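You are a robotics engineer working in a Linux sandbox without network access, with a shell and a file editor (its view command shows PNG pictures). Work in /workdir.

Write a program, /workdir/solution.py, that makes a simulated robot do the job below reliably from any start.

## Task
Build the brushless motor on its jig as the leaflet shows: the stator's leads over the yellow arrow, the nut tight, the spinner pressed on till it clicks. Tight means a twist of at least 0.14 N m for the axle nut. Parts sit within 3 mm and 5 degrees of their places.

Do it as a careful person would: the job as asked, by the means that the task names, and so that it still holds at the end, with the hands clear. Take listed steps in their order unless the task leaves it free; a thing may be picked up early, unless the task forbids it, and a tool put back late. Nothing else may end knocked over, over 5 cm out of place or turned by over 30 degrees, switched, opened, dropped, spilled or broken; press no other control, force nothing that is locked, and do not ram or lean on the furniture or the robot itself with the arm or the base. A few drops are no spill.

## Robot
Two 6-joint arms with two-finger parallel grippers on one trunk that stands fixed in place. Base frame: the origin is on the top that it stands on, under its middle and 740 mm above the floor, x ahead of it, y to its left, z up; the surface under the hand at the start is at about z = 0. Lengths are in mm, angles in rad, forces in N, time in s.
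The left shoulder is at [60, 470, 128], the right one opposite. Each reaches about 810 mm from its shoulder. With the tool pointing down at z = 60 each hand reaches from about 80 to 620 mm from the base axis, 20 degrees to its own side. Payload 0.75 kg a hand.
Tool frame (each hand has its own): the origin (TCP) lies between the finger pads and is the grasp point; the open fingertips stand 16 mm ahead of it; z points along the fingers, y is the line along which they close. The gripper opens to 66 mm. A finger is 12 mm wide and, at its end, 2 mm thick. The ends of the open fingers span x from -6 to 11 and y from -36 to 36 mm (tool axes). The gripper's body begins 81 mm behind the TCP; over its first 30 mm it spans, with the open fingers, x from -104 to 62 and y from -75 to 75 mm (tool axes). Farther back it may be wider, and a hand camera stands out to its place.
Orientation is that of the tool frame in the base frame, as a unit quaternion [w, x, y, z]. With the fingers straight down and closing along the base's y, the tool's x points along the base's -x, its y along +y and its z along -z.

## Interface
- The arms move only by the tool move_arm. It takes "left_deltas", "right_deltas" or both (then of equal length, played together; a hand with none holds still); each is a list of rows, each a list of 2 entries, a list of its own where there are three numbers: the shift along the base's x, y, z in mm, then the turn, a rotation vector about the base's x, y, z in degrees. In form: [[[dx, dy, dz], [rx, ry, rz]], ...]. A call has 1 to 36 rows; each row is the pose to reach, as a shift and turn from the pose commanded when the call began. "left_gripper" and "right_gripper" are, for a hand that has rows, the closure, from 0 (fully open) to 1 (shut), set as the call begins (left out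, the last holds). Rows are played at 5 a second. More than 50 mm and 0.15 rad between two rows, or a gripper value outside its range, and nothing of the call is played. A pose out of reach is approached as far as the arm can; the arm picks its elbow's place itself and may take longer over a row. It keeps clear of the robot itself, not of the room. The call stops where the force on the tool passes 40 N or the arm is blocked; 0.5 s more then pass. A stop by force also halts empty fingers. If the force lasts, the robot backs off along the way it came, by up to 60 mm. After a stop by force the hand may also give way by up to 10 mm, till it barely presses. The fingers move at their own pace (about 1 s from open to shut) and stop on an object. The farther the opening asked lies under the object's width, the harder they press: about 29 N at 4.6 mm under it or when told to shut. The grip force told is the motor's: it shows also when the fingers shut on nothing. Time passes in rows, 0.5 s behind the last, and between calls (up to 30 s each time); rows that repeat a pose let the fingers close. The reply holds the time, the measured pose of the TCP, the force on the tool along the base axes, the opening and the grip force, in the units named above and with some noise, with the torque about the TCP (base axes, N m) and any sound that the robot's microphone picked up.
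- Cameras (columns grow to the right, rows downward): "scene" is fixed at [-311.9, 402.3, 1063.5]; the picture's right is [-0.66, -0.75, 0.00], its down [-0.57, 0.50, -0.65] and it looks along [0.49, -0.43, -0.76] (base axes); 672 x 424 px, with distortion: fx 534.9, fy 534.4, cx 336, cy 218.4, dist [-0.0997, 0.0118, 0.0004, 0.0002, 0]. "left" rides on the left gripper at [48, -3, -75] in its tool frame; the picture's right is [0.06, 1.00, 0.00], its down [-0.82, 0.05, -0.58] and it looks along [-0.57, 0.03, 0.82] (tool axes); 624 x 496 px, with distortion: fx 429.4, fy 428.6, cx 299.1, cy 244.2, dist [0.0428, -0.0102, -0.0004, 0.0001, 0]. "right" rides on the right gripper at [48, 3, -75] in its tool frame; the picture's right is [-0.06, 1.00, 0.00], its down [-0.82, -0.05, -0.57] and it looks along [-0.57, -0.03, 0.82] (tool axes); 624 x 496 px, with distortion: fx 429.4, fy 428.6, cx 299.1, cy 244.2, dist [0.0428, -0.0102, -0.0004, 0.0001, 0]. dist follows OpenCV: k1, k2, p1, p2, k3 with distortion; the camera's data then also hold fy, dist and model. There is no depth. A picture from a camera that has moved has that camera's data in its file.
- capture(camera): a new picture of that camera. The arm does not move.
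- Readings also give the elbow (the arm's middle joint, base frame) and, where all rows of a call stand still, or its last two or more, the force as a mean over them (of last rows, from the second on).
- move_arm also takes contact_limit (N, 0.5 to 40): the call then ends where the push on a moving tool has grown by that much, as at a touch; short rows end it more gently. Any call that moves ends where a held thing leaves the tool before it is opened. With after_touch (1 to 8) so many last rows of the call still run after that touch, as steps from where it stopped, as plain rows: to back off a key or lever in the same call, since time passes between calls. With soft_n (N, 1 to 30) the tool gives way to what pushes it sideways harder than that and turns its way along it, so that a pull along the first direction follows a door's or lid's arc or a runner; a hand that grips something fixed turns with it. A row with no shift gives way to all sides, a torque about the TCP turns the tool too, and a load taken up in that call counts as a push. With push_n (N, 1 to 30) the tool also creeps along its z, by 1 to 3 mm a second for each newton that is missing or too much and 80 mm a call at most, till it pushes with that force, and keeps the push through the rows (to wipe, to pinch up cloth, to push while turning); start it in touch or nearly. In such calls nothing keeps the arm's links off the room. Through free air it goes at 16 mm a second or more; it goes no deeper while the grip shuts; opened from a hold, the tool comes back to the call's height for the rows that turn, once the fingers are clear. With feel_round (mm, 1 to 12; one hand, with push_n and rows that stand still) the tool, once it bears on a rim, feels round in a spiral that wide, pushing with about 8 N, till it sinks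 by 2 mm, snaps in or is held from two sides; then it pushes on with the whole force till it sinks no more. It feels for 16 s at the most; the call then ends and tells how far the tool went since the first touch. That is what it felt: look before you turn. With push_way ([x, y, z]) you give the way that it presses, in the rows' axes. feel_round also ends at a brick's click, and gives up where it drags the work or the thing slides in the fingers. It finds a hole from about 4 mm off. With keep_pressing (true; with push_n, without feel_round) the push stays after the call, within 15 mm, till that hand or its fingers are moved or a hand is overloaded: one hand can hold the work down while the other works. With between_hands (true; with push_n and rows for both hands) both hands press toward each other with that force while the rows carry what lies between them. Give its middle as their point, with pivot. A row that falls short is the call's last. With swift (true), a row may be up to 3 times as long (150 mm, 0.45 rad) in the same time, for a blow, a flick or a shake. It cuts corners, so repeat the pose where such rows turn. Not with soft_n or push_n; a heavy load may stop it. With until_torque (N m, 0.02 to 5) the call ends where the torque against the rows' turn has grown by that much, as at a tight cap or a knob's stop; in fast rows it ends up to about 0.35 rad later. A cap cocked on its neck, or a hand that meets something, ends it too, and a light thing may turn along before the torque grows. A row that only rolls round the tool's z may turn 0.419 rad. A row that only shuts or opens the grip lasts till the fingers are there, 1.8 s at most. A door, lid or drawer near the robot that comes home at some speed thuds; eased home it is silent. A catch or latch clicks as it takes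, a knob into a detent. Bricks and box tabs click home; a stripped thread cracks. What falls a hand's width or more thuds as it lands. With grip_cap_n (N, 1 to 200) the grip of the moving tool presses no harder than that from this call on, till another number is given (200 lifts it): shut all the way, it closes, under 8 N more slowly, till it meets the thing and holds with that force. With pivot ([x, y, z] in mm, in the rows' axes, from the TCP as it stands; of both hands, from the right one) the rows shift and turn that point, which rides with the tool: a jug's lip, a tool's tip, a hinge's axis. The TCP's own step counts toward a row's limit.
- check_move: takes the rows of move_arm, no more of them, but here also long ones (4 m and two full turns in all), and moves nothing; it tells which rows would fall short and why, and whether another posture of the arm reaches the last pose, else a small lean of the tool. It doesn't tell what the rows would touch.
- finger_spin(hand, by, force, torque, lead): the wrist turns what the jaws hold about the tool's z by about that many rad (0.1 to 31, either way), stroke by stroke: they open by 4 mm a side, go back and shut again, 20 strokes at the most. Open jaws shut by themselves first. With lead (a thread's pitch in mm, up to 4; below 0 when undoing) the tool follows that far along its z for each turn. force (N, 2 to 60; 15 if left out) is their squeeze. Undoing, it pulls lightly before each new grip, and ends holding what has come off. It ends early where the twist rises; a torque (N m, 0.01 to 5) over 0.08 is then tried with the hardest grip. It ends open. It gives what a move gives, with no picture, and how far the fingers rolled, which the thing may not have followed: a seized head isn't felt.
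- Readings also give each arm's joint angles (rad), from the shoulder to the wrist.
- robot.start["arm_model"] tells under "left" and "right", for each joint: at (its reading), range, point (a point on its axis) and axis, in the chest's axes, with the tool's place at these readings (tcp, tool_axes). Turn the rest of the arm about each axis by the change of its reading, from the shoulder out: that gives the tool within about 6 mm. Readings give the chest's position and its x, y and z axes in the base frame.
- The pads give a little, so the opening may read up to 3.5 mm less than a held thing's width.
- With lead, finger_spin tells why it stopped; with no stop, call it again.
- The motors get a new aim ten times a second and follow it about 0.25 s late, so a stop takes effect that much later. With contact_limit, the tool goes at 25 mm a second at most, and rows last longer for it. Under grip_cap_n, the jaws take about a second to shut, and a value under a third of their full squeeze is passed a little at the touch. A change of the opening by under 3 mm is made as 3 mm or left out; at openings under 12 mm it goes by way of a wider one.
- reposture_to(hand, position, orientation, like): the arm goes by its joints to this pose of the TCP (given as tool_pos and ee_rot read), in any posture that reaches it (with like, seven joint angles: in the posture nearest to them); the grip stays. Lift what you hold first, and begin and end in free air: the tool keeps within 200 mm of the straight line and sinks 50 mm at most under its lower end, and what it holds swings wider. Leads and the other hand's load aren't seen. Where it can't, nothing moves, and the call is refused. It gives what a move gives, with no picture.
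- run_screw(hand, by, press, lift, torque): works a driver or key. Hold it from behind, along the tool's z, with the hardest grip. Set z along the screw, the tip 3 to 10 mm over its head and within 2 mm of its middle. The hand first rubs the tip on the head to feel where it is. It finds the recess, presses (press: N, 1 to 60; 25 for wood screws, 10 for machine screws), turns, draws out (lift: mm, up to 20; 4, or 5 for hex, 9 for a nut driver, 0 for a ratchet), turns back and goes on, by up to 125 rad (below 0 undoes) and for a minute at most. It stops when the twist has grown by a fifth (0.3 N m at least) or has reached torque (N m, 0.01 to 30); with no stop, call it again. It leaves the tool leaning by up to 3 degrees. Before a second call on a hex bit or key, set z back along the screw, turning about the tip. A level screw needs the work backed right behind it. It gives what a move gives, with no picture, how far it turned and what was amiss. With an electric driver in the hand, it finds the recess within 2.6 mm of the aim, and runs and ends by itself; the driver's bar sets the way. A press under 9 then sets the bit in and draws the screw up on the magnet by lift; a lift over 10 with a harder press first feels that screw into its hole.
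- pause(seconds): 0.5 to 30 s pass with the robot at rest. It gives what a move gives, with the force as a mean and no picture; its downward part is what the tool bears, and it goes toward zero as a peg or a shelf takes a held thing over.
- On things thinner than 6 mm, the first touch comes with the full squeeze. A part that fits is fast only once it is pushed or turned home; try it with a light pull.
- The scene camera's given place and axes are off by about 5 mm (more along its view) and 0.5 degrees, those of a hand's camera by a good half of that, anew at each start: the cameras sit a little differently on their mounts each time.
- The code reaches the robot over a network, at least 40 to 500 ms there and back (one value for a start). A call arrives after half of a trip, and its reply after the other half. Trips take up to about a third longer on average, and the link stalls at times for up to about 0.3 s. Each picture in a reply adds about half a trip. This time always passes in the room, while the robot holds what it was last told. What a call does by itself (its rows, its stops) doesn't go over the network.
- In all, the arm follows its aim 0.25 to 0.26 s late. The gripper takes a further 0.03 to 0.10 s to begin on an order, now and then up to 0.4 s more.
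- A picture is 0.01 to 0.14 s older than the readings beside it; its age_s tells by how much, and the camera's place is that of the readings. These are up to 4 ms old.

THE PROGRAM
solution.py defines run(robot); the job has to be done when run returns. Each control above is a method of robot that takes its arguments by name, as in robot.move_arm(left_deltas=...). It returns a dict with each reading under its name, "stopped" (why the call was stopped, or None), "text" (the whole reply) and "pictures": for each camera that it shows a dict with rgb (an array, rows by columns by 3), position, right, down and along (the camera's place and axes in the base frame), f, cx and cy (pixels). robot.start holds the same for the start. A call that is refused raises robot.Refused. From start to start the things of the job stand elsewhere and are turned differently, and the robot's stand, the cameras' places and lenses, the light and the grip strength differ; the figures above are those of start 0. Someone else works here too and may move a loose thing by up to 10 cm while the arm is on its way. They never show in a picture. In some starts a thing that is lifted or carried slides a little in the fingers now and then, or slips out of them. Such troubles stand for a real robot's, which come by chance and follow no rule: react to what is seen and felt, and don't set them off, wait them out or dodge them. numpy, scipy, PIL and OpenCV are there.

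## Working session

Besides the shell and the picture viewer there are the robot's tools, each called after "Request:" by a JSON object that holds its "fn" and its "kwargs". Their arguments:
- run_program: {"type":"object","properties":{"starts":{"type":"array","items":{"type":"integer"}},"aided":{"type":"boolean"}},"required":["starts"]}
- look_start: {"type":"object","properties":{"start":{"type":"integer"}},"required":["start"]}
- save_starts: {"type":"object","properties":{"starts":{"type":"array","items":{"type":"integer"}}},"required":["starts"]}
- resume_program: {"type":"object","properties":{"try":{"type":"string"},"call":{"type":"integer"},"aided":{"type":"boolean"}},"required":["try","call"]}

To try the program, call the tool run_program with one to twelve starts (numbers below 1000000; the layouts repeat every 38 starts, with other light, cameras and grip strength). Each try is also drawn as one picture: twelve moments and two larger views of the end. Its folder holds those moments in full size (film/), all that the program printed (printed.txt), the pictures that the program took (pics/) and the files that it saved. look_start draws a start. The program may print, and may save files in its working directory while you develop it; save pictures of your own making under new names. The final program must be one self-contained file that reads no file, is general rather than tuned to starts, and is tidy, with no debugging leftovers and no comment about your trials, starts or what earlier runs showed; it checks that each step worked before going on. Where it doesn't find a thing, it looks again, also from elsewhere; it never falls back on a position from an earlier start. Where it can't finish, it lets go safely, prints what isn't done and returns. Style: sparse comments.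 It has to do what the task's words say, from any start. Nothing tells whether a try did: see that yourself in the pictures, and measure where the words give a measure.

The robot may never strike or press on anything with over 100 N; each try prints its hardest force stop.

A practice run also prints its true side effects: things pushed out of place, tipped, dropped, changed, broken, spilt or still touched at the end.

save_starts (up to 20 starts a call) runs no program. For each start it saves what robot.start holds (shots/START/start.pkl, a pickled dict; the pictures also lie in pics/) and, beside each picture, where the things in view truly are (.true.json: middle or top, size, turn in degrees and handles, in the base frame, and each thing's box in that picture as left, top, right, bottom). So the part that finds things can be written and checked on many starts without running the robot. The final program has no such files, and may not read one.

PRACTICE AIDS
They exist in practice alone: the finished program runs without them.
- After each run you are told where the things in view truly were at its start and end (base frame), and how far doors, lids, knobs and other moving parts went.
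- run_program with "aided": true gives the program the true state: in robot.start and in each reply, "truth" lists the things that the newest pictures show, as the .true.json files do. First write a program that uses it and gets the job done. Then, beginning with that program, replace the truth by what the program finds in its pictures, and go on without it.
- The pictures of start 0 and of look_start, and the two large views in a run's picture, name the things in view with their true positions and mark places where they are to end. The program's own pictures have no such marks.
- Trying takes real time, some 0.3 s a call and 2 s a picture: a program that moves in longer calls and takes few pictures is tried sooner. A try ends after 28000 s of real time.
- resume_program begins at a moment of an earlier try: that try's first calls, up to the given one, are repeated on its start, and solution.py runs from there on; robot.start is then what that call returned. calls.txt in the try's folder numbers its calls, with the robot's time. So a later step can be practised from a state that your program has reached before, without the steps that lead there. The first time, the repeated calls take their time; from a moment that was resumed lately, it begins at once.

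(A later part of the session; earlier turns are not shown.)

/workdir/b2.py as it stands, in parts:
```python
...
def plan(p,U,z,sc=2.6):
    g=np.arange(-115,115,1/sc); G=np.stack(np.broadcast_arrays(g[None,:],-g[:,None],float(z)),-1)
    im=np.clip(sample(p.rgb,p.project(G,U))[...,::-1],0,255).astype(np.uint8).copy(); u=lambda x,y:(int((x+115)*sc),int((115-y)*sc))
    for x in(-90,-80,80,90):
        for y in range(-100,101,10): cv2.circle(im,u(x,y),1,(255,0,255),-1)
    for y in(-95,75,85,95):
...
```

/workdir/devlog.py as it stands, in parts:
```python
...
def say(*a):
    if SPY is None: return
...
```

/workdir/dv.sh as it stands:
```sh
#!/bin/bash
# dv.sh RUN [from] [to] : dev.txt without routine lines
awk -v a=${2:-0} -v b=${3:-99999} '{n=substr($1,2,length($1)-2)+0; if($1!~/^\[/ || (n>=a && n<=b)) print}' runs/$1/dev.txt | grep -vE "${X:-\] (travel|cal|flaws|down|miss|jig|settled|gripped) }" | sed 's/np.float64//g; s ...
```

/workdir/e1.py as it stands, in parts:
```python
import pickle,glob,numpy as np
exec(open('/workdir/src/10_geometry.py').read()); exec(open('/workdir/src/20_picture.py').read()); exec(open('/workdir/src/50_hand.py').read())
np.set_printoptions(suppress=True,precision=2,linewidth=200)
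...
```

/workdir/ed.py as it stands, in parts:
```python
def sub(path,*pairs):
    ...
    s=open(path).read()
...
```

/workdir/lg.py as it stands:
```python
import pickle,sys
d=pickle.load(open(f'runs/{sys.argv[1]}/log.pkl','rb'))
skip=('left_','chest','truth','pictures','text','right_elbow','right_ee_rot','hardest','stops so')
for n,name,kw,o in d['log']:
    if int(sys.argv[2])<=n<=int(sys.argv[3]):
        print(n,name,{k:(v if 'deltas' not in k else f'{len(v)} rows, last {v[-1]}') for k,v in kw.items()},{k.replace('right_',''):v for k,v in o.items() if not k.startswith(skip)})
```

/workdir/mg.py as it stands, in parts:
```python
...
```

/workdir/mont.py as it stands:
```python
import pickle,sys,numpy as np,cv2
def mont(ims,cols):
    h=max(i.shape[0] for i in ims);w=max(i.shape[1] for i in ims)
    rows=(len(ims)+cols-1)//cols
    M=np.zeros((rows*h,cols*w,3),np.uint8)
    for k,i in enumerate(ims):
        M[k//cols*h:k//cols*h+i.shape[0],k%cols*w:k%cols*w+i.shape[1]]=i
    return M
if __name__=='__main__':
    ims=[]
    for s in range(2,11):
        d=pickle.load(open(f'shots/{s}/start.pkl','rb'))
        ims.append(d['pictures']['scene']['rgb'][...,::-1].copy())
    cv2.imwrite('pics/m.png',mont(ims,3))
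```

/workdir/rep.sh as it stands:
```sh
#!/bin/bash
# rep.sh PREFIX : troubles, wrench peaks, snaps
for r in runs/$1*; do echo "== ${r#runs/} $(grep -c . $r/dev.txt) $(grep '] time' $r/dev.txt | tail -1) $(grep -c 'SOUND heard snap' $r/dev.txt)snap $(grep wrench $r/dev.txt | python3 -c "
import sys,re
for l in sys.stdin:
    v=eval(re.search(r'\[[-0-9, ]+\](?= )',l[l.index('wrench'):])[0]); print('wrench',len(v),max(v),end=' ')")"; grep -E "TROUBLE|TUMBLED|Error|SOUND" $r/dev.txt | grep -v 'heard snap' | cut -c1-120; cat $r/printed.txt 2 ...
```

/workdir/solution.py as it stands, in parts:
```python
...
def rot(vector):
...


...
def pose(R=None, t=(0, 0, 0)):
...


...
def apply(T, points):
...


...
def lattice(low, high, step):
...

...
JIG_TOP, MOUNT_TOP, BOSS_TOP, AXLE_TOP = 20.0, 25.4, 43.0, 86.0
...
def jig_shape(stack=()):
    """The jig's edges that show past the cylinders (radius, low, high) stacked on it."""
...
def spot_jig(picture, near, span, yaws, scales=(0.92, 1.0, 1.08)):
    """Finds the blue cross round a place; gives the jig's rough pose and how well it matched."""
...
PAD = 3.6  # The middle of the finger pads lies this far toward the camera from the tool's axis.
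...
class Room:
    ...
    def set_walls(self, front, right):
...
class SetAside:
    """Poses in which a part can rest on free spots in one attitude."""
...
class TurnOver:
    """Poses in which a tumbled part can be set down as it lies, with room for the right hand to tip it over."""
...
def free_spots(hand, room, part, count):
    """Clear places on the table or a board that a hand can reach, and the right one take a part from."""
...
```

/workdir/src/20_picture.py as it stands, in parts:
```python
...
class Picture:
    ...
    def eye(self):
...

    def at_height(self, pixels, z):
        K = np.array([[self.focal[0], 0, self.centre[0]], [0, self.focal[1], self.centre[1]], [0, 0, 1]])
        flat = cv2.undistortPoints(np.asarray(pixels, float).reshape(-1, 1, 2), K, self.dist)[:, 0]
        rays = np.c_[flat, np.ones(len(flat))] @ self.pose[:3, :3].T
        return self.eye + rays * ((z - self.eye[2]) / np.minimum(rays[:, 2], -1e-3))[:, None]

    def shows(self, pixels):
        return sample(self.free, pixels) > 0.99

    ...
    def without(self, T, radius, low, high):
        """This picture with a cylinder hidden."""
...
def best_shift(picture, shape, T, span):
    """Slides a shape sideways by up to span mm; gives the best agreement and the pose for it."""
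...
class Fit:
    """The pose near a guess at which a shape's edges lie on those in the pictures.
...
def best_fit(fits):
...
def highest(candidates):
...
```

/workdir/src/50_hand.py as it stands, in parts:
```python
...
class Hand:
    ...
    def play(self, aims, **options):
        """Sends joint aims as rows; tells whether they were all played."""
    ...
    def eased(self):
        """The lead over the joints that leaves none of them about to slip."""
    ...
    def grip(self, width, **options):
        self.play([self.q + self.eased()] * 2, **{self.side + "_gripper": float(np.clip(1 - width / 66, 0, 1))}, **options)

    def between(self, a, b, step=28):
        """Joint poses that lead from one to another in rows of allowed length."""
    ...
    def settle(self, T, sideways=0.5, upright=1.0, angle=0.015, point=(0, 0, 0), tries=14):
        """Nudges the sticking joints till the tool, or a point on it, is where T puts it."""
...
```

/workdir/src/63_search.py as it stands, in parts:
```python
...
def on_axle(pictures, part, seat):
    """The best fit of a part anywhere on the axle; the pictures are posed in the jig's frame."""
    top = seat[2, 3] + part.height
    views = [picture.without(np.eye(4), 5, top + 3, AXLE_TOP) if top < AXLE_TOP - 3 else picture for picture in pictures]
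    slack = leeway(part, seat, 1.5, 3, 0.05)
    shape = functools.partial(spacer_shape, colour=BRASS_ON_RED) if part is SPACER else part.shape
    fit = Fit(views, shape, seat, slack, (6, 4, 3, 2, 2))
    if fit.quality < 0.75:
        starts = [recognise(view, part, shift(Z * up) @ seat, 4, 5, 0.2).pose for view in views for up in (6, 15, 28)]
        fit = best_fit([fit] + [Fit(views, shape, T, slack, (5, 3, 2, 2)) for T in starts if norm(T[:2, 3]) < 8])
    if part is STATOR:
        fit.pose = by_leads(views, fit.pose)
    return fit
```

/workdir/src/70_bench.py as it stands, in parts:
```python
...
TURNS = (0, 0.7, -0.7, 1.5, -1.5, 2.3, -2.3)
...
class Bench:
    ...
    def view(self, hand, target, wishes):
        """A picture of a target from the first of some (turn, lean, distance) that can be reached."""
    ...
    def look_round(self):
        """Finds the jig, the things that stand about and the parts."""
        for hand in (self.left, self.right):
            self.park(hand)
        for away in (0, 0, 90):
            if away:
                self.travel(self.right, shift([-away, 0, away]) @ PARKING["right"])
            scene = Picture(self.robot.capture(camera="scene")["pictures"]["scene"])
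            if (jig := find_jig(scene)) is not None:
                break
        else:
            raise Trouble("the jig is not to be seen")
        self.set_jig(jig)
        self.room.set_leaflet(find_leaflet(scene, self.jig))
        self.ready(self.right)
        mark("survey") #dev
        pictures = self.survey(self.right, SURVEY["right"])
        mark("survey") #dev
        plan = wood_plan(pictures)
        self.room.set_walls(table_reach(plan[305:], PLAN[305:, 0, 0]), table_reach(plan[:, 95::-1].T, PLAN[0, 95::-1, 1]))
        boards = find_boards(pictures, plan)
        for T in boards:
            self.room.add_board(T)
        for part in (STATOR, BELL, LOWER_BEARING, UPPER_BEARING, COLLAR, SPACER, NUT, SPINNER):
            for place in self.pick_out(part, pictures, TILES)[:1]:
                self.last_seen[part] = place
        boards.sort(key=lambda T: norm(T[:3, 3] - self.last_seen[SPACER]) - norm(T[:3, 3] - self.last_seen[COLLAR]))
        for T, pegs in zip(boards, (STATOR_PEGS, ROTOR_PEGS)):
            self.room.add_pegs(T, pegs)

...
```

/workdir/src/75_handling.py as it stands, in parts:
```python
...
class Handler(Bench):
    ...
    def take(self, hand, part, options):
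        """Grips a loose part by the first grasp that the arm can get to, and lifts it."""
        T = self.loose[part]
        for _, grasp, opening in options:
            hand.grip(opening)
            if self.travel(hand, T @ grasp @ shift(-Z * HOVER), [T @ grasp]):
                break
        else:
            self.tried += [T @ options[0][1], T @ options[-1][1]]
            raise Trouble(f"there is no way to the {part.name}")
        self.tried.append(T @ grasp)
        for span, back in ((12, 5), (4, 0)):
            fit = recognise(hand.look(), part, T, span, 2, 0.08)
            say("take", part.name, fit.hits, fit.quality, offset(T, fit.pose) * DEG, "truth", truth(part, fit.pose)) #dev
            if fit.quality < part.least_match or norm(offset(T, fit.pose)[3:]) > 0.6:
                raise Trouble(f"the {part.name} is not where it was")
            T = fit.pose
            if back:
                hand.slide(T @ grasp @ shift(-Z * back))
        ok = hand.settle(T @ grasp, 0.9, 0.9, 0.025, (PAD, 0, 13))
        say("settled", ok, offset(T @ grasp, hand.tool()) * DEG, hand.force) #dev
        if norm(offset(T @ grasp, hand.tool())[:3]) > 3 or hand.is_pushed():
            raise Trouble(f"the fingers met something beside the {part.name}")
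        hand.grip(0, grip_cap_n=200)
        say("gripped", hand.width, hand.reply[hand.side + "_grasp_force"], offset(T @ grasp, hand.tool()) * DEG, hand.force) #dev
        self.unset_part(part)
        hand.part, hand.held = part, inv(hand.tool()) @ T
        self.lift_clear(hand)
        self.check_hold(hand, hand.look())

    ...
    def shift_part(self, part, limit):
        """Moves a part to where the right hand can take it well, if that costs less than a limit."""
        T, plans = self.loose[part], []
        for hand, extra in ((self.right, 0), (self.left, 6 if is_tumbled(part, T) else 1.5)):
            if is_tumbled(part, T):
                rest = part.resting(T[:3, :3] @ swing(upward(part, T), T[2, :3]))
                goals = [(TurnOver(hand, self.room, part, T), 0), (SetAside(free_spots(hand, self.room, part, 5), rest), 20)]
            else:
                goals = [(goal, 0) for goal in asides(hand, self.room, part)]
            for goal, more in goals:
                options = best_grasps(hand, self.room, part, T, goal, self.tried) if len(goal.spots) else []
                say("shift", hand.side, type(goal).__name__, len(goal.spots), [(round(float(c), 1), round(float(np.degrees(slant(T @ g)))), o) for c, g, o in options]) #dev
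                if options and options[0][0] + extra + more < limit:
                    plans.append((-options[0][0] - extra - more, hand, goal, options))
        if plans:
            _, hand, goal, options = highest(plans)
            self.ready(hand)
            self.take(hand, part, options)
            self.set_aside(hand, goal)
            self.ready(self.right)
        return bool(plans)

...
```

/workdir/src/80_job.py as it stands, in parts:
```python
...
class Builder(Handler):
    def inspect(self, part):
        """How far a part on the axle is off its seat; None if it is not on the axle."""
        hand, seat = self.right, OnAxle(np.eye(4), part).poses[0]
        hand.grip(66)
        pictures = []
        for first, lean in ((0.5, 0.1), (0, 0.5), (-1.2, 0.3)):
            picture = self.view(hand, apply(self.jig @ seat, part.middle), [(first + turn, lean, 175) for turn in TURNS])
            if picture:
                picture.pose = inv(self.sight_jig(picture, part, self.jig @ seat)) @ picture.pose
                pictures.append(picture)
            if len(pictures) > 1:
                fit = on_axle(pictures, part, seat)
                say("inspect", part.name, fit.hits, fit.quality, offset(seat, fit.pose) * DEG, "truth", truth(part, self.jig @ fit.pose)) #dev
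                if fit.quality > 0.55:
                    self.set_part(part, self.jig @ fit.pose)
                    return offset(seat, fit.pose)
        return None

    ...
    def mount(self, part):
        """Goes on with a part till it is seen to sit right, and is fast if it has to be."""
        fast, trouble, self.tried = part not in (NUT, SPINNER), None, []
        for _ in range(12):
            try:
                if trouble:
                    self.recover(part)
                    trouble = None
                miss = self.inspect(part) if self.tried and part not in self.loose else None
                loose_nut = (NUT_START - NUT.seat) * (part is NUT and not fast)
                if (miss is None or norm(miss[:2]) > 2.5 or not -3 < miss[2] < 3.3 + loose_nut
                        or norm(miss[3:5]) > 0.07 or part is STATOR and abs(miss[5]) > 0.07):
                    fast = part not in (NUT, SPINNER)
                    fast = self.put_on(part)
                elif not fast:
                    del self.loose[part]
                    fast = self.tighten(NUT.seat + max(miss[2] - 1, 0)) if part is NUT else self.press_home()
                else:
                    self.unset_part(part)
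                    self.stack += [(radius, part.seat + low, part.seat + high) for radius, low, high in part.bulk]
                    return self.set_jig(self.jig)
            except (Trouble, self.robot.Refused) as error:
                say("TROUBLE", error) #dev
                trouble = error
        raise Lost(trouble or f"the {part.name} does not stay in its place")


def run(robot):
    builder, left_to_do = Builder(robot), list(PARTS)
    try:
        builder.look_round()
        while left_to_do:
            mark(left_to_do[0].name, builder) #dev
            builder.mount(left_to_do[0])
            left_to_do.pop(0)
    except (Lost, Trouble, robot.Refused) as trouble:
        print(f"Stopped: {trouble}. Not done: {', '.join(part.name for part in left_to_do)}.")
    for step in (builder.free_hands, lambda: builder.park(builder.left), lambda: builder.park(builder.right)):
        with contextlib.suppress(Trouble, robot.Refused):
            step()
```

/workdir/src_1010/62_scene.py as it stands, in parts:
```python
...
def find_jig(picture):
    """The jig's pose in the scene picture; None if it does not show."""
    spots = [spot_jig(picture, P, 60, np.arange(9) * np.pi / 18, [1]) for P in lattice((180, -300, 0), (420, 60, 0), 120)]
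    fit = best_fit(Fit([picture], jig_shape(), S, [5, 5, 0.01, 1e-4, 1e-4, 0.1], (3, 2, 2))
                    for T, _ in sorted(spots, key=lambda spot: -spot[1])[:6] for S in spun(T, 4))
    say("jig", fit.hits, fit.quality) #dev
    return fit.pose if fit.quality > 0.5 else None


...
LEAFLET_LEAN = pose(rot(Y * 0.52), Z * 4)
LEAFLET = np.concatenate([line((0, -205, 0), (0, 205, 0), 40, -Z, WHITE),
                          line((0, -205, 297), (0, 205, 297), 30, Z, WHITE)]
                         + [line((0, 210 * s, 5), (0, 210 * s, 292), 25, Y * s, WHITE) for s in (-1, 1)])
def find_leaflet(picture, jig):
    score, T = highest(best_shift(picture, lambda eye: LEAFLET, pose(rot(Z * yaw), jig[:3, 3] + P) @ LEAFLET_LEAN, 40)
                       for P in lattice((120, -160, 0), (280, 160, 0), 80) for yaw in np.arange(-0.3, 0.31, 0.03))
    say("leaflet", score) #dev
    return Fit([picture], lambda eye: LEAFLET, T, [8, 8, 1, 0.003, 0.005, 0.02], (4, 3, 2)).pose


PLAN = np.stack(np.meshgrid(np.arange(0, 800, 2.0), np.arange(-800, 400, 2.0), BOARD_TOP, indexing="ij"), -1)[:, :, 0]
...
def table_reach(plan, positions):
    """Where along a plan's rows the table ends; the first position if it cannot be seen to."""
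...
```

```bash
cd /workdir && cp -r src src_1200 && python3 - <<'EOF'
from ed import *
between('src/20_picture.py','    def at_height(','    def shows(','')
sub('src/50_hand.py','''        self.play([self.q + self.eased()] * 2, **{self.side + "_gripper": float(np.clip(1 - width / 66, 0, 1))}, **options)
''','''        options[self.side + "_gripper"] = float(np.clip(1 - width / 66, 0, 1))
        self.play([self.q + self.eased()] * 2, **options)
''')
sub('src/62_scene.py','''    spots = [spot_jig(picture, P, 60, np.arange(9) * np.pi / 18, [1]) for P in lattice((180, -300, 0), (420, 60, 0), 120)]
    fit = best_fit(Fit([picture], jig_shape(), S, [5, 5, 0.01, 1e-4, 1e-4, 0.1], (3, 2, 2))
                    for T''','''    yaws = np.arange(9) * np.pi / 18
    spots = [spot_jig(picture, P, 60, yaws, [1]) for P in lattice((180, -300, 0), (420, 60, 0), 120)]
    fit = best_fit(Fit([picture], jig_shape(), S, [5, 5, 0.01, 1e-4, 1e-4, 0.1], (3, 2, 2))
                   for T''',
'''    score, T = highest(best_shift(picture, lambda eye: LEAFLET, pose(rot(Z * yaw), jig[:3, 3] + P) @ LEAFLET_LEAN, 40)
                       for P in lattice((120, -160, 0), (280, 160, 0), 80) for yaw in np.arange(-0.3, 0.31, 0.03))
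    say("leaflet", score) #dev
''','''    _, T = highest(best_shift(picture, lambda eye: LEAFLET, pose(rot(Z * yaw), jig[:3, 3] + P) @ LEAFLET_LEAN, 40)
                   for P in lattice((120, -160, 0), (280, 160, 0), 80) for yaw in np.arange(-0.3, 0.31, 0.03))
    say("leaflet", _) #dev
''')
sub('src/63_search.py','''    views = [picture.without(np.eye(4), 5, top + 3, AXLE_TOP) if top < AXLE_TOP - 3 else picture for picture in pictures]
''','''    views = [view.without(np.eye(4), 5, top + 3, AXLE_TOP) if top < AXLE_TOP - 3 else view for view in pictures]
''')
sub('src/70_bench.py','''        self.room.set_walls(table_reach(plan[305:], PLAN[305:, 0, 0]), table_reach(plan[:, 95::-1].T, PLAN[0, 95::-1, 1]))
''','''        self.room.set_walls(front=table_reach(plan[305:], PLAN[305:, 0, 0]),
                            right=table_reach(plan[:, 95::-1].T, PLAN[0, 95::-1, 1]))
''')
sub('src/75_handling.py','''                goals = [(TurnOver(hand, self.room, part, T), 0), (SetAside(free_spots(hand, self.room, part, 5), rest), 20)]
''','''                goals = [(TurnOver(hand, self.room, part, T), 0),
                         (SetAside(free_spots(hand, self.room, part, 5), rest), 20)]
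''','''        ok = hand.settle(T @ grasp, 0.9, 0.9, 0.025, (PAD, 0, 13))
        say("settled", ok, ''','''        hand.settle(T @ grasp, 0.9, 0.9, 0.025, (PAD, 0, 13))
        say("settled", ''')
sub('src/80_job.py','''            picture = self.view(hand, apply(self.jig @ seat, part.middle), [(first + turn, lean, 175) for turn in TURNS])
            if picture:
''','''            wishes = [(first + turn, lean, 175) for turn in TURNS]
            if picture := self.view(hand, apply(self.jig @ seat, part.middle), wishes):
''','''            except (Trouble, self.robot.Refused) as error:
                say("TROUBLE", error) #dev
''','''            except (Trouble, self.robot.Refused, ValueError) as error:
                say("TROUBLE", error, _tb.format_exc() if isinstance(error, ValueError) else "") #dev
''','''    except (Lost, Trouble, robot.Refused) as trouble:
''','''    except Exception as trouble:  # Whatever went wrong, the hands still have to let go and get clear.
        say("STOPPED", _tb.format_exc()) #dev
''')
EOF
sed -n '/def without/,+3p;/def project/,+5p' src/20_picture.py; ./build.sh final; awk 'length>120{print}' solution.py; tail -16 solution.py; ./build.sh devlog.py d7.py
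```

```text
    def project(self, points, T=np.eye(4)):
        return self.lens(apply(inv(self.pose) @ T, points))

    def shows(self, pixels):
        return sample(self.free, pixels) > 0.99

    def without(self, T, radius, low, high):
        """This picture with a cylinder hidden."""
        view = copy.copy(self)
        view.free = self.free.copy()
                trouble = error
        raise Lost(trouble or f"the {part.name} does not stay in its place")


def run(robot):
    builder, left_to_do = Builder(robot), list(PARTS)
    try:
        builder.look_round()
        while left_to_do:
            builder.mount(left_to_do[0])
            left_to_do.pop(0)
    except Exception as trouble:  # Whatever went wrong, the hands still have to let go and get clear.
        print(f"Stopped: {trouble}. Not done: {', '.join(part.name for part in left_to_do)}.")
    for step in (builder.free_hands, lambda: builder.park(builder.left), lambda: builder.park(builder.right)):
        with contextlib.suppress(Trouble, robot.Refused):
            step()
```

Request:
{"fn": "run_program", "kwargs": {"starts": [113,114,115,117,120,121,123,124], "aided": true}}

```text
start 113: the program ran to its end; ended at 727 s after 538 calls; force stops 0; side effects: none; picture: runs/034_start113/film.png
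truly, at the start (base frame, mm): wound stator middle [337.0, 102.0, 23.0], turned 85.0 degrees; ball bearing middle [249.0, 109.0, 23.0], turned -61.0 degrees; ball bearing middle [299.0, 18.0, 23.0], turned -61.0 degrees; brass spacer middle [383.0, 64.0, 24.0], turned -61.0 degrees; rotor bell middle [201.0, -86.0, 21.0], turned 79.0 degrees; axle collar middle [305.0, -287.0, 22.0], turned -97.0 degrees; axle nut middle [76.0, -289.0, 7.0], turned 178.0 degrees; spinner cap middle [441.0, -90.0, 19.0], turned -9.0 degrees; stator parts board middle [323.0, 88.0, 17.0], turned -61.0 degrees; motor jig middle [330.0, -150.0, 43.0], turned -90.0 degrees; rotor parts board middle [354.0, -338.0, 17.0], turned -97.0 degrees; motor leaflet middle [598.0, -173.0, 133.0], turned -90.0 degrees
truly, at the end (base frame, mm): wound stator middle [320.0, -149.0, 34.0], turned -92.0 degrees; ball bearing middle [330.0, -149.0, 47.0], turned -76.0 degrees; ball bearing middle [330.0, -149.0, 64.0], turned -76.0 degrees; brass spacer middle [331.0, -149.0, 56.0], turned -83.0 degrees; rotor bell middle [331.0, -149.0, 50.0], turned 63.0 degrees; spinner cap middle [331.0, -149.0, 89.0], turned -27.0 degrees; rotor parts board middle [354.0, -338.0, 17.0], turned -97.0 degrees; motor jig middle [330.0, -150.0, 43.0], turned -90.0 degrees; motor leaflet middle [598.0, -173.0, 133.0], turned -90.0 degrees; stator parts board middle [323.0, 88.0, 17.0], turned -61.0 degrees

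start 114: the program ran to its end; ended at 758 s after 510 calls; force stops 0; side effects: none; picture: runs/034_start114/film.png
truly, at the start (base frame, mm): wound stator middle [205.0, 102.0, 9.0], turned 179.0 degrees; ball bearing middle [353.0, 131.0, 23.0], turned -102.0 degrees; ball bearing middle [331.0, 28.0, 23.0], turned -102.0 degrees; brass spacer middle [423.0, 8.0, 24.0], turned -102.0 degrees; rotor bell middle [309.0, -390.0, 33.0], turned -103.0 degrees; axle collar middle [180.0, -347.0, 22.0], turned -65.0 degrees; axle nut middle [215.0, -375.0, 19.0], turned 171.0 degrees; spinner cap middle [476.0, -297.0, 19.0], turned -69.0 degrees; stator parts board middle [395.0, 65.0, 17.0], turned -102.0 degrees; motor jig middle [330.0, -150.0, 43.0], turned -90.0 degrees; rotor parts board middle [248.0, -365.0, 17.0], turned -65.0 degrees; motor leaflet middle [619.0, -150.0, 133.0], turned -90.0 degrees
truly, at the end (base frame, mm): wound stator middle [319.0, -150.0, 34.0], turned -90.0 degrees; ball bearing middle [330.0, -150.0, 64.0], turned -72.0 degrees; ball bearing middle [330.0, -150.0, 47.0], turned -117.0 degrees; brass spacer middle [331.0, -150.0, 56.0], turned -102.0 degrees; rotor bell middle [331.0, -150.0, 50.0], turned -74.0 degrees; spinner cap middle [330.0, -150.0, 90.0], turned -15.0 degrees; rotor parts board middle [248.0, -365.0, 17.0], turned -65.0 degrees; motor jig middle [330.0, -150.0, 43.0], turned -90.0 degrees; motor leaflet middle [619.0, -150.0, 133.0], turned -90.0 degrees

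start 115: the program ran to its end; ended at 777 s after 579 calls; force stops 0; side effects: none; picture: runs/034_start115/film.png
truly, at the start (base frame, mm): wound stator middle [109.0, 65.0, 9.0], turned -124.0 degrees; ball bearing middle [175.0, 86.0, 23.0], turned -60.0 degrees; ball bearing middle [228.0, -5.0, 23.0], turned -60.0 degrees; brass spacer middle [310.0, 42.0, 24.0], turned -60.0 degrees; rotor bell middle [317.0, -317.0, 33.0], turned -52.0 degrees; axle collar middle [266.0, -345.0, 22.0], turned -62.0 degrees; axle nut middle [456.0, -86.0, 7.0], turned -19.0 degrees; spinner cap middle [386.0, -423.0, 31.0], turned -63.0 degrees; stator parts board middle [250.0, 66.0, 17.0], turned -60.0 degrees; motor jig middle [330.0, -150.0, 43.0], turned -90.0 degrees; rotor parts board middle [336.0, -358.0, 17.0], turned -62.0 degrees; motor leaflet middle [610.0, -137.0, 133.0], turned -89.0 degrees
truly, at the end (base frame, mm): wound stator middle [319.0, -150.0, 34.0], turned -89.0 degrees; ball bearing middle [330.0, -150.0, 47.0], turned -157.0 degrees; ball bearing middle [330.0, -150.0, 64.0], turned -72.0 degrees; rotor bell middle [330.0, -150.0, 50.0], turned -37.0 degrees; spinner cap middle [330.0, -150.0, 89.0], turned -156.0 degrees; rotor parts board middle [336.0, -359.0, 17.0], turned -62.0 degrees; motor jig middle [330.0, -150.0, 43.0], turned -90.0 degrees; motor leaflet middle [610.0, -137.0, 133.0], turned -89.0 degrees

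start 117: the program ran to its end; ended at 801 s after 546 calls; force stops 0; side effects: none; picture: runs/034_start117/film.png
truly, at the start (base frame, mm): wound stator middle [226.0, 51.0, 9.0], turned 175.0 degrees; ball bearing middle [348.0, 119.0, 23.0], turned -106.0 degrees; ball bearing middle [320.0, 18.0, 23.0], turned -106.0 degrees; brass spacer middle [411.0, -8.0, 24.0], turned -106.0 degrees; rotor bell middle [278.0, -457.0, 27.0], turned -97.0 degrees; axle collar middle [296.0, -295.0, 22.0], turned -90.0 degrees; axle nut middle [241.0, -341.0, 7.0], turned 129.0 degrees; spinner cap middle [444.0, -183.0, 19.0], turned 147.0 degrees; stator parts board middle [386.0, 51.0, 17.0], turned -106.0 degrees; motor jig middle [330.0, -150.0, 43.0], turned -90.0 degrees; rotor parts board middle [350.0, -340.0, 17.0], turned -90.0 degrees; motor leaflet middle [619.0, -150.0, 133.0], turned -90.0 degrees
truly, at the end (base frame, mm): wound stator middle [320.0, -150.0, 34.0], turned -89.0 degrees; ball bearing middle [331.0, -150.0, 47.0], turned -75.0 degrees; ball bearing middle [330.0, -150.0, 64.0], turned -122.0 degrees; brass spacer middle [331.0, -150.0, 56.0], turned -128.0 degrees; rotor bell middle [330.0, -150.0, 50.0], turned -133.0 degrees; spinner cap middle [330.0, -150.0, 90.0], turned 113.0 degrees; rotor parts board middle [350.0, -340.0, 17.0], turned -90.0 degrees; motor jig middle [330.0, -150.0, 43.0], turned -90.0 degrees; motor leaflet middle [619.0, -150.0, 133.0], turned -90.0 degrees

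start 120: the program ran to its end; ended at 715 s after 564 calls; force stops 0; side effects: none; picture: runs/034_start120/film.png
truly, at the start (base frame, mm): wound stator middle [319.0, 120.0, 17.0], turned -51.0 degrees; ball bearing middle [195.0, 143.0, 23.0], turned -124.0 degrees; ball bearing middle [136.0, 56.0, 23.0], turned -124.0 degrees; brass spacer middle [215.0, 3.0, 24.0], turned -124.0 degrees; rotor bell middle [383.0, -384.0, 33.0], turned -100.0 degrees; axle collar middle [330.0, -281.0, 22.0], turned -93.0 degrees; axle nut middle [245.0, -272.0, 7.0], turned -5.0 degrees; spinner cap middle [264.0, -472.0, 19.0], turned 24.0 degrees; rotor parts board middle [383.0, -329.0, 17.0], turned -93.0 degrees; motor jig middle [330.0, -150.0, 43.0], turned -90.0 degrees
truly, at the end (base frame, mm): wound stator middle [319.0, -151.0, 34.0], turned -92.0 degrees; rotor bell middle [331.0, -151.0, 50.0], turned -77.0 degrees; spinner cap middle [331.0, -151.0, 90.0], turned -98.0 degrees; rotor parts board middle [383.0, -329.0, 17.0], turned -93.0 degrees; motor jig middle [330.0, -151.0, 43.0], turned -91.0 degrees

start 121: the program ran to its end; ended at 962 s after 585 calls; force stops 0; side effects: none; picture: runs/034_start121/film.png
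truly, at the start (base frame, mm): wound stator middle [176.0, 51.0, 14.0], turned -154.0 degrees; ball bearing middle [259.0, 134.0, 23.0], turned -99.0 degrees; ball bearing middle [243.0, 31.0, 23.0], turned -99.0 degrees; brass spacer middle [337.0, 17.0, 24.0], turned -99.0 degrees; rotor bell middle [205.0, -90.0, 21.0], turned -9.0 degrees; axle collar middle [317.0, -286.0, 22.0], turned -84.0 degrees; axle nut middle [421.0, -276.0, 19.0], turned 20.0 degrees; spinner cap middle [221.0, -214.0, 19.0], turned -146.0 degrees; stator parts board middle [305.0, 72.0, 17.0], turned -99.0 degrees; motor jig middle [330.0, -150.0, 43.0], turned -90.0 degrees; rotor parts board middle [376.0, -325.0, 17.0], turned -84.0 degrees; motor leaflet middle [600.0, -150.0, 133.0], turned -91.0 degrees
truly, at the end (base frame, mm): wound stator middle [320.0, -150.0, 34.0], turned -91.0 degrees; brass spacer middle [330.0, -150.0, 56.0], turned -132.0 degrees; rotor bell middle [331.0, -151.0, 50.0], turned -10.0 degrees; spinner cap middle [331.0, -151.0, 90.0], turned 104.0 degrees; rotor parts board middle [376.0, -325.0, 17.0], turned -84.0 degrees; motor jig middle [330.0, -150.0, 43.0], turned -91.0 degrees; motor leaflet middle [600.0, -150.0, 133.0], turned -91.0 degrees

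start 123: the program ran to its end; ended at 774 s after 572 calls; force stops 0; side effects: none; picture: runs/034_start123/film.png
truly, at the start (base frame, mm): wound stator middle [305.0, 150.0, 18.0], turned -77.0 degrees; ball bearing middle [251.0, 91.0, 23.0], turned -75.0 degrees; ball bearing middle [278.0, -11.0, 23.0], turned -75.0 degrees; brass spacer middle [370.0, 14.0, 24.0], turned -75.0 degrees; rotor bell middle [267.0, -388.0, 27.0], turned -77.0 degrees; axle collar middle [333.0, -338.0, 22.0], turned -93.0 degrees; axle nut middle [185.0, -106.0, 7.0], turned 37.0 degrees; spinner cap middle [460.0, -159.0, 19.0], turned 95.0 degrees; motor jig middle [330.0, -150.0, 43.0], turned -90.0 degrees; rotor parts board middle [386.0, -385.0, 17.0], turned -93.0 degrees; motor leaflet middle [612.0, -136.0, 133.0], turned -92.0 degrees; stator parts board middle [319.0, 52.0, 17.0], turned -75.0 degrees
truly, at the end (base frame, mm): wound stator middle [320.0, -150.0, 34.0], turned -90.0 degrees; ball bearing middle [330.0, -150.0, 47.0], turned -100.0 degrees; brass spacer middle [330.0, -150.0, 56.0], turned -85.0 degrees; rotor bell middle [330.0, -150.0, 50.0], turned -33.0 degrees; spinner cap middle [330.0, -150.0, 89.0], turned -157.0 degrees; rotor parts board middle [386.0, -386.0, 17.0], turned -92.0 degrees; motor jig middle [330.0, -150.0, 43.0], turned -90.0 degrees; motor leaflet middle [612.0, -136.0, 133.0], turned -92.0 degrees

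start 124: the program ran to its end; ended at 1072 s after 689 calls; force stops 0; side effects: none; picture: runs/034_start124/film.png
truly, at the start (base frame, mm): wound stator middle [305.0, 163.0, 9.0], turned -76.0 degrees; ball bearing middle [268.0, 99.0, 23.0], turned -97.0 degrees; ball bearing middle [256.0, -6.0, 23.0], turned -97.0 degrees; brass spacer middle [350.0, -17.0, 24.0], turned -97.0 degrees; rotor bell middle [465.0, -337.0, 21.0], turned 93.0 degrees; axle collar middle [284.0, -283.0, 22.0], turned -89.0 degrees; axle nut middle [339.0, -481.0, 7.0], turned 173.0 degrees; spinner cap middle [447.0, -152.0, 19.0], turned -173.0 degrees; rotor parts board middle [339.0, -327.0, 17.0], turned -89.0 degrees; motor jig middle [330.0, -150.0, 43.0], turned -90.0 degrees; motor leaflet middle [619.0, -150.0, 133.0], turned -90.0 degrees
truly, at the end (base frame, mm): wound stator middle [319.0, -150.0, 34.0], turned -89.0 degrees; ball bearing middle [330.0, -150.0, 64.0], turned -108.0 degrees; rotor bell middle [331.0, -150.0, 50.0], turned 124.0 degrees; spinner cap middle [331.0, -150.0, 89.0], turned 64.0 degrees; rotor parts board middle [339.0, -328.0, 17.0], turned -89.0 degrees; motor jig middle [330.0, -150.0, 43.0], turned -90.0 degrees; motor leaflet middle [619.0, -150.0, 133.0], turned -90.0 degrees
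```

```bash
cd /workdir && ./rep.sh 034 && python3 mg.py 034 | tail -25
```

```text
== 034_start113 370 [538] time 1257.15 113.21 1snap wrench 5 22 
== 034_start114 348 [510] time 1268.88 96.17 1snap wrench 4 31 
== 034_start115 384 [579] time 1354.0 126.97 1snap wrench 10 24 
[108] TROUBLE the fingers met something beside the stator 
== 034_start117 369 [546] time 1337.38 95.69 1snap wrench 21 24 
== 034_start120 362 [564] time 1267.99 105.96 1snap wrench 17 30 
[292] TROUBLE the rotor bell is not where it was 
== 034_start121 394 [585] time 1500.74 115.86 1snap wrench 11 25 
[287] TROUBLE the rotor bell is not where it was 
[321] TROUBLE the rotor bell has turned in the hand 
== 034_start123 378 [572] time 1337.72 115.7 1snap wrench 28 22 
== 034_start124 427 [689] time 1731.25 141.19 1snap wrench 51 23 
[574] TROUBLE the fingers met something beside the spinner 
034_start113 found 0.68 nut@96; locate 0.9 bell@282; take 0.62 nut@362; hold 0.65 nut@395; inspect 0.74 nut@469; z -12.2 miss 19 shift 1
034_start114 found 0.78 coll@96; locate 0.9 nut@345; take 0.76 nut@351; hold 0.75 stat@127; inspect 0.73 nut@443; z -12.3 miss 18 shift 0
034_start115 found 0.79 spac@96; locate 0.91 spac@264; take 0.71 nut@426; hold 0.81 nut@438; inspect 0.77 nut@514; z -8.0 miss 17 shift 1
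034_start117 found 0.72 nut@96; locate 0.81 bell@303; take 0.78 nut@388; hold 0.75 nut@403; inspect 0.81 nut@484; z -13.5 miss 24 shift 0
034_start120 found 0.72 spac@96; locate 0.11 bell@301; take 0.14 bell@292; hold 0.68 stat@139; inspect 0.77 nut@495; z -12.2 miss 17 shift 0
034_start121 found 0.68 bell@96; locate 0.0 bell@296; take 0.0 bell@287; hold 0.41 bell@321; inspect 0.83 nut@507; z -7.2 miss 20 shift 0
034_start123 found 0.77 stat@96; locate 0.74 stat@100; take 0.83 nut@404; hold 0.81 nut@413; inspect 0.81 nut@506; z -9.8 miss 17 shift 1
034_start124 found 0.76 spac@96; locate 0.03 spin@539; take 0.81 spin@558; hold 0.79 nut@418; inspect 0.76 nut@532; z -6.9 miss 18 shift 5
```

```bash
cd /workdir && X='\] (down|miss|jig|cal|flaws|find|found|board) ' W=170 ./dv.sh 034_start115 100 122; echo; X='\] (down|miss|jig|cal|flaws|find|travel) ' ./dv.sh 034_start121 310 345; echo;  X='\] (down|miss|jig|cal|flaws|travel) ' ./dv.sh 034_start124 535 650
```

```text
[100] locate stator 72 1.0 [ 1.1 -0.1 -3.7  2.5 -1.5  0.3] truth [ 0.9  1.8 -1. ] T1/0
[100] grasps [(4.2, 30, 55), (5.3, 30, 61)]
[103] travel right [157.3  52.8  52.4] 23 True [ 1.3  0.1 -2.8] None
[104] take stator 89 1.0 [ 0.6  0.7 -1.2  0.3 -0.2  0.3] truth [ 0.6  0.7 -0.9] T0/0
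[106] take stator 91 0.99 [-0.4  0.3  0.6  0.1  0.2  0.0] truth [ 0.7  0.3 -0.3] T0/0
[108] settled [-2.5 -1.6 -9.2 -1.3 -0.3  0.6] [ 4.3 -5.6 14.1]
[108] TROUBLE the fingers met something beside the stator 
[112] travel right [ 297.4 -208.6  163.1] 15 True [-0.9  1.6  5.2] None
[116] travel right [164.1   3.5  95.5] 14 True [-2.7  3.7 -1.4] None
[117] locate stator 71 0.99 [ 1.3 -0.1 -1.1  0.1 -0.2  0.2] truth [ 0.4  1.8 -0.8] T1/0
[117] grasps [(6.2, 30, 55), (7.3, 30, 61), (9.1, 30, 55), (12.9, 30, 55)]
[117] shift right SetAside 5 [(6.2, 30, 55), (6.8, 30, 55), (7.2, 30, 61), (7.5, 38, 55), (7.8, 30, 61), (8.5, 38, 61), (9.0, 30, 55), (9.6, 30, 55), (10.3, 38, 55)]
[117] shift left SetAside 5 [(2.1, 15, 61), (2.2, 15, 61), (2.5, 15, 61), (2.5, 22, 61), (2.7, 22, 61), (2.7, 22, 61), (2.8, 22, 61), (2.9, 22, 61), (3.2, 22, 61), (3.6, 
[120] travel right [ 330.0 -450.0  260.0] 24 True [-4.1 -3.1  4.5] None
[122] travel left [279.8 -11.6 248.8] 21 True [-4.9 -1.0 -5.0] None

[311] locate rotor bell 74 0.83 [-0.3  0.5 -1.0  0.3  0.0  0.0] truth [ 0.8  0.7 -0.6] T1/0
[311] grasps [(0.7, 14, 48), (0.7, 14, 48), (0.8, 14, 48), (0.8, 14, 48), (0.8, 14, 48), (0.8, 14, 48), (0.9, 14, 48), (0.9, 14, 48), (1.0, 14, 48), (1.3, 22, 48), (1.3, 
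[315] take rotor bell 101 0.94 [-0.6 -0.7  0.2  0.1  0.7  0.0] truth [ 0.6 -0.1  0. ] T0/0
[317] take rotor bell 84 0.86 [-0.1  0.2 -0.1  0.1 -0.1  0.0] truth [ 0.5  0.1 -0.1] T0/0
[318] settled [ 0.2 -0.2 -0.8 -0.3 -0.3  0.0] [0.9 3.4 2.7]
[319] gripped 31.5 32.9 [ 0.6 -0.4  0.6 -0.4 -0.2  0.0] [-1.4 -4.7  0.2]
[321] hold rotor bell 29.6 36 0.41 [-10.4  -4.4   3.6  -0.3   1.0   0.0] truth [-6.2 -2.2 18.2] T1/3
[321] TROUBLE the rotor bell has turned in the hand 
[337] locate rotor bell 79 0.87 [ -5.1  -3.0 -13.2  -0.8   1.2  -0.0] truth [ 0.6  0.8 -0.2] T1/0
[337] grasps [(0.1, 1, 48), (0.1, 1, 48), (0.1, 1, 48), (0.1, 1, 48), (0.1, 1, 48), (0.1, 1, 48), (0.1, 1, 48), (0.1, 1, 48), (0.1, 1, 48), (0.2, 7, 48), (0.2, 7, 48), (0
[341] take rotor bell 81 0.87 [-0.1 -0.8  0.5 -0.3 -0.3  0.0] truth [1.  0.1 0.3] T1/0
[343] take rotor bell 75 0.89 [-0.5  0.1  0.2 -0.1  0.3  0.0] truth [ 0.6 -0.1  0.5] T1/0

[536] locate spinner 26 0.4 [  2.2   6.5  -6.6 -26.3  -6.0   0.0] truth [ -3.6 -13.4   1.2] T97/91
[539] locate spinner 2 0.03 [  0.7  -5.1  11.9 -14.2  13.1   0.0] truth [-59.4 -85.7   6.4] T79/121
[551] find spinner [(0.89, ([494.0, -55.0,  21.0])), (0.53, ([491.0, -70.0,  21.0])), (0.48, ([ 308.0, -183.0,   44.0]))]
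[551] found spinner 0.89 [ 0.5 -0.2  0.6] T122/121
[554] locate spinner 100 0.98 [-0.2  0.6 -0.7  0.4 -0.2  0.0] truth [ 0.4 -1.   0.5] T122/121
[554] grasps []
[554] shift right SetAside 5 []
[554] shift right LayAside 38 [(2.2, 10, 54), (2.5, 10, 54), (2.9, 11, 54), (3.1, 11, 54), (3.6, 16, 54), (3.8, 16, 54), (3.8, 6, 48), (3.9, 22, 54), (4.1, 22, 54), (4.2,
[554] shift left SetAside 5 []
[554] shift left LayAside 20 [(3.6, 41, 54), (4.5, 39, 54), (5.0, 41, 48), (5.1, 39, 54), (6.0, 39, 48), (6.0, 46, 54), (6.5, 39, 48), (7.5, 46, 48), (7.6, 46, 54), (9.0,
[558] take spinner 80 0.81 [ 0.4  0.0  0.2 -0.0 -0.3 -0.0] truth [ 0.6 -0.8  0.5] T122/121
[560] take spinner 85 0.9 [-0.1 -0.3 -0.6 -0.6 -0.9 -0.0] truth [ 0.1 -1.4  0.6] T123/121
[574] settled [ 0.3 -0.2 -3.5  0.6 -0.4  0.1] [-11.6 -13.0  -1.0]
[574] TROUBLE the fingers met something beside the spinner 
[583] locate spinner 99 0.96 [ 0.2 -0.4 -0.3 -0.0 -0.2 -0.0] truth [ 0.3 -1.1  1. ] T122/121
[583] grasps []
[583] shift right SetAside 5 []
[583] shift right LayAside 38 [(4.2, 10, 54), (4.4, 10, 54), (4.8, 11, 54), (5.1, 11, 54), (5.6, 16, 54), (5.8, 16, 54), (5.8, 5, 48), (5.8, 22, 54), (6.1, 22, 54), (6.2,
[583] shift left SetAside 5 []
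[583] shift left LayAside 20 [(5.6, 41, 54), (6.5, 39, 54), (7.0, 41, 48), (7.1, 39, 54), (7.4, 41, 54), (8.0, 39, 48), (8.0, 46, 54), (8.5, 39, 48), (8.9, 41, 48), (9.5,
[587] take spinner 88 0.85 [-0.1  0.3  0.5  0.1 -0.0 -0.0] truth [ 0.4 -0.8  0.5] T122/121
[589] take spinner 88 0.93 [ 0.1 -0.1 -0.2 -0.6 -0.6 -0.0] truth [ 0.3 -1.1  0.4] T123/121
[603] settled [-0.1  0.8  0.6  1.4 -0.4 -0.3] [5.7 6.7 2.1]
[604] gripped 36.3 21.5 [-0.2  0.5  1.5  1.6 -0.4 -0.3] [10.7 10.5  5.5]
[606] hold spinner 35.9 56 0.82 [ 0.1 -1.4  0.3 -2.0 -0.1 -0.0] truth [ 0.3 -0.5  0.9] T125/123
[621] locate spinner 68 0.89 [ 0.1  2.2 -0.3  4.4 -2.1 -0.0] truth [-0.4  0.7  1.1] T86/91
[621] grasps [(6.9, 22, 54), (7.2, 11, 54), (7.2, 28, 54), (7.9, 16, 54), (8.0, 22, 54), (8.4, 22, 48), (8.7, 11, 48), (8.7, 28, 48), (9.2, 30, 54), (9.4, 16, 48), (9.5, 
[625] take spinner 70 0.99 [ 0.4 -0.4  0.8 -5.2  0.5  0.0] truth [-0.2  1.4  1.1] T91/91
[627] take spinner 62 0.89 [ 0.0 -0.1  0.4  0.9  0.4 -0.0] truth [-0.4  1.8  1.7] T90/91
[629] settled [-0.4 -0.8  0.7 -0.2  0.8  0.1] [ 0.9 -0.1  0.6]
[630] gripped 37.4 22.0 [-0.1 -0.9  0.8 -0.2  0.7  0.0] [-0.1 -0.4  0.1]
[632] hold spinner 37.4 50 0.93 [ 0.3  1.0  0.1 -0.3 -0.6  0.0] truth [0.3 0.8 1.3] T90/91
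[635] hold spinner 37.4 52 0.96 [ 0.1 -0.0  0.1  0.0 -0.1 -0.0] truth [-1.1 -0.6  1.2] T1/2
[646] hold spinner 37.4 51 0.94 [ 0.1 -0.0 -0.0  0.1  0.0  0.0] truth [-0.3  0.   1.5] T1/1
```

```bash
cd /workdir && python3 fv.py 3 0.7 034_start121:317 321 337; X='zzz' ./dv.sh 034_start121 319 336 | cut -c1-150; python3 lg.py 034_start121 319 323 | cut -c1-420
```

```text
[319] gripped 31.5 32.9 [ 0.6 -0.4  0.6 -0.4 -0.2  0.0] [-1.4 -4.7  0.2]
[321] hold rotor bell 29.6 36 0.41 [-10.4  -4.4   3.6  -0.3   1.0   0.0] truth [-6.2 -2.2 18.2] T1/3
[321] TROUBLE the rotor bell has turned in the hand 
[324] travel right [ 190.5 -116.8   70.3] 9 True [0.4 1.0 2.5] None
[325] down 25.52 True [-0.7 -1.2 24.3 -0.1  0.1  0.1] [-0.7 -2.9  0.4] 29.6 None
[326] down 18.52 True [-0.1  0.1 20.7 -0.1  0.0  0.2] [0.2 1.1 3.6] 29.6 None
[327] down 11.52 True [ 1.2  0.8 14.7  0.1 -0.2  0.1] [0.3 2.7 6.5] 29.6 None
[328] down 4.52 True [ 1.8  1.2 13.6  0.4 -0.8 -0.2] [ 0.8  0.6 26.3] 29.8 None
[332] travel right [ 295.7 -203.5  160.3] 9 True [-0.7 -0.5 -0.4] None
[333] jig 90 0.81 [-0.2  0.0  0.2 -0.1  0.0  0.0]
[336] travel right [ 178.2 -154.5  129.6] 5 True [-2.9 -0.1 -2.0] None
319 move_arm {'right_deltas': '2 rows, last [[1.04, 1.274, 1.795], [0.0604, -0.2231, -0.0812]]', 'grip_cap_n': 200, 'right_gripper': 1.0} {'stopped': None, 'time': 502.2, 'tool_pos': [131.8, -59.9, 40.2], 'wrist_force': [-1.4, -4.7, 0.2], 'moment': [0.23, -0.03, -0.04], 'width': 31.5, 'grasp_force': 32.9, 'joint angles': [1.285, 0.407, 0.0, 1.676, 0.257, 1.18, 0.773], "right joints allow a turn about the tool's z of"
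320 move_arm {'right_deltas': '5 rows, last [[0.613, 1.62, 37.131], [1.2073, -0.4144, -0.0776]]'} {'stopped': None, 'time': 504.1, 'tool_pos': [131.8, -59.8, 66.3], 'wrist_force': [-0.9, 0.9, -5.4], 'moment': [0.24, -0.1, -0.07], 'width': 29.6, 'grasp_force': 32.9, 'joint angles': [1.286, 0.368, 0.0, 1.641, 0.248, 1.253, 0.796], "right joints allow a turn about the tool's z of": [2.269, -3.84]}
321 capture {'camera': 'right'} {'stopped': None, 'taken': ''}
322 move_arm {'right_deltas': '5 rows, last [[-0.623, -1.227, 28.031], [-0.0836, 0.0163, 0.1364]]'} {'stopped': None, 'time': 506.7, 'tool_pos': [131.2, -60.3, 94.1], 'wrist_force': [-0.2, 0.3, -6.4], 'moment': [0.23, -0.04, -0.06], 'width': 29.6, 'grasp_force': 32.7, 'joint angles': [1.286, 0.33, 0.0, 1.599, 0.243, 1.33, 0.815], "right joints allow a turn about the tool's z of": [2.094, -3.84]}
323 check_move {'right_deltas': '10 rows, last [[41.807, -49.56, -72.827], [-1.8429, -2.8058, 45.2527]]'} {'stopped': None, 'every row is in reach': ''}
```

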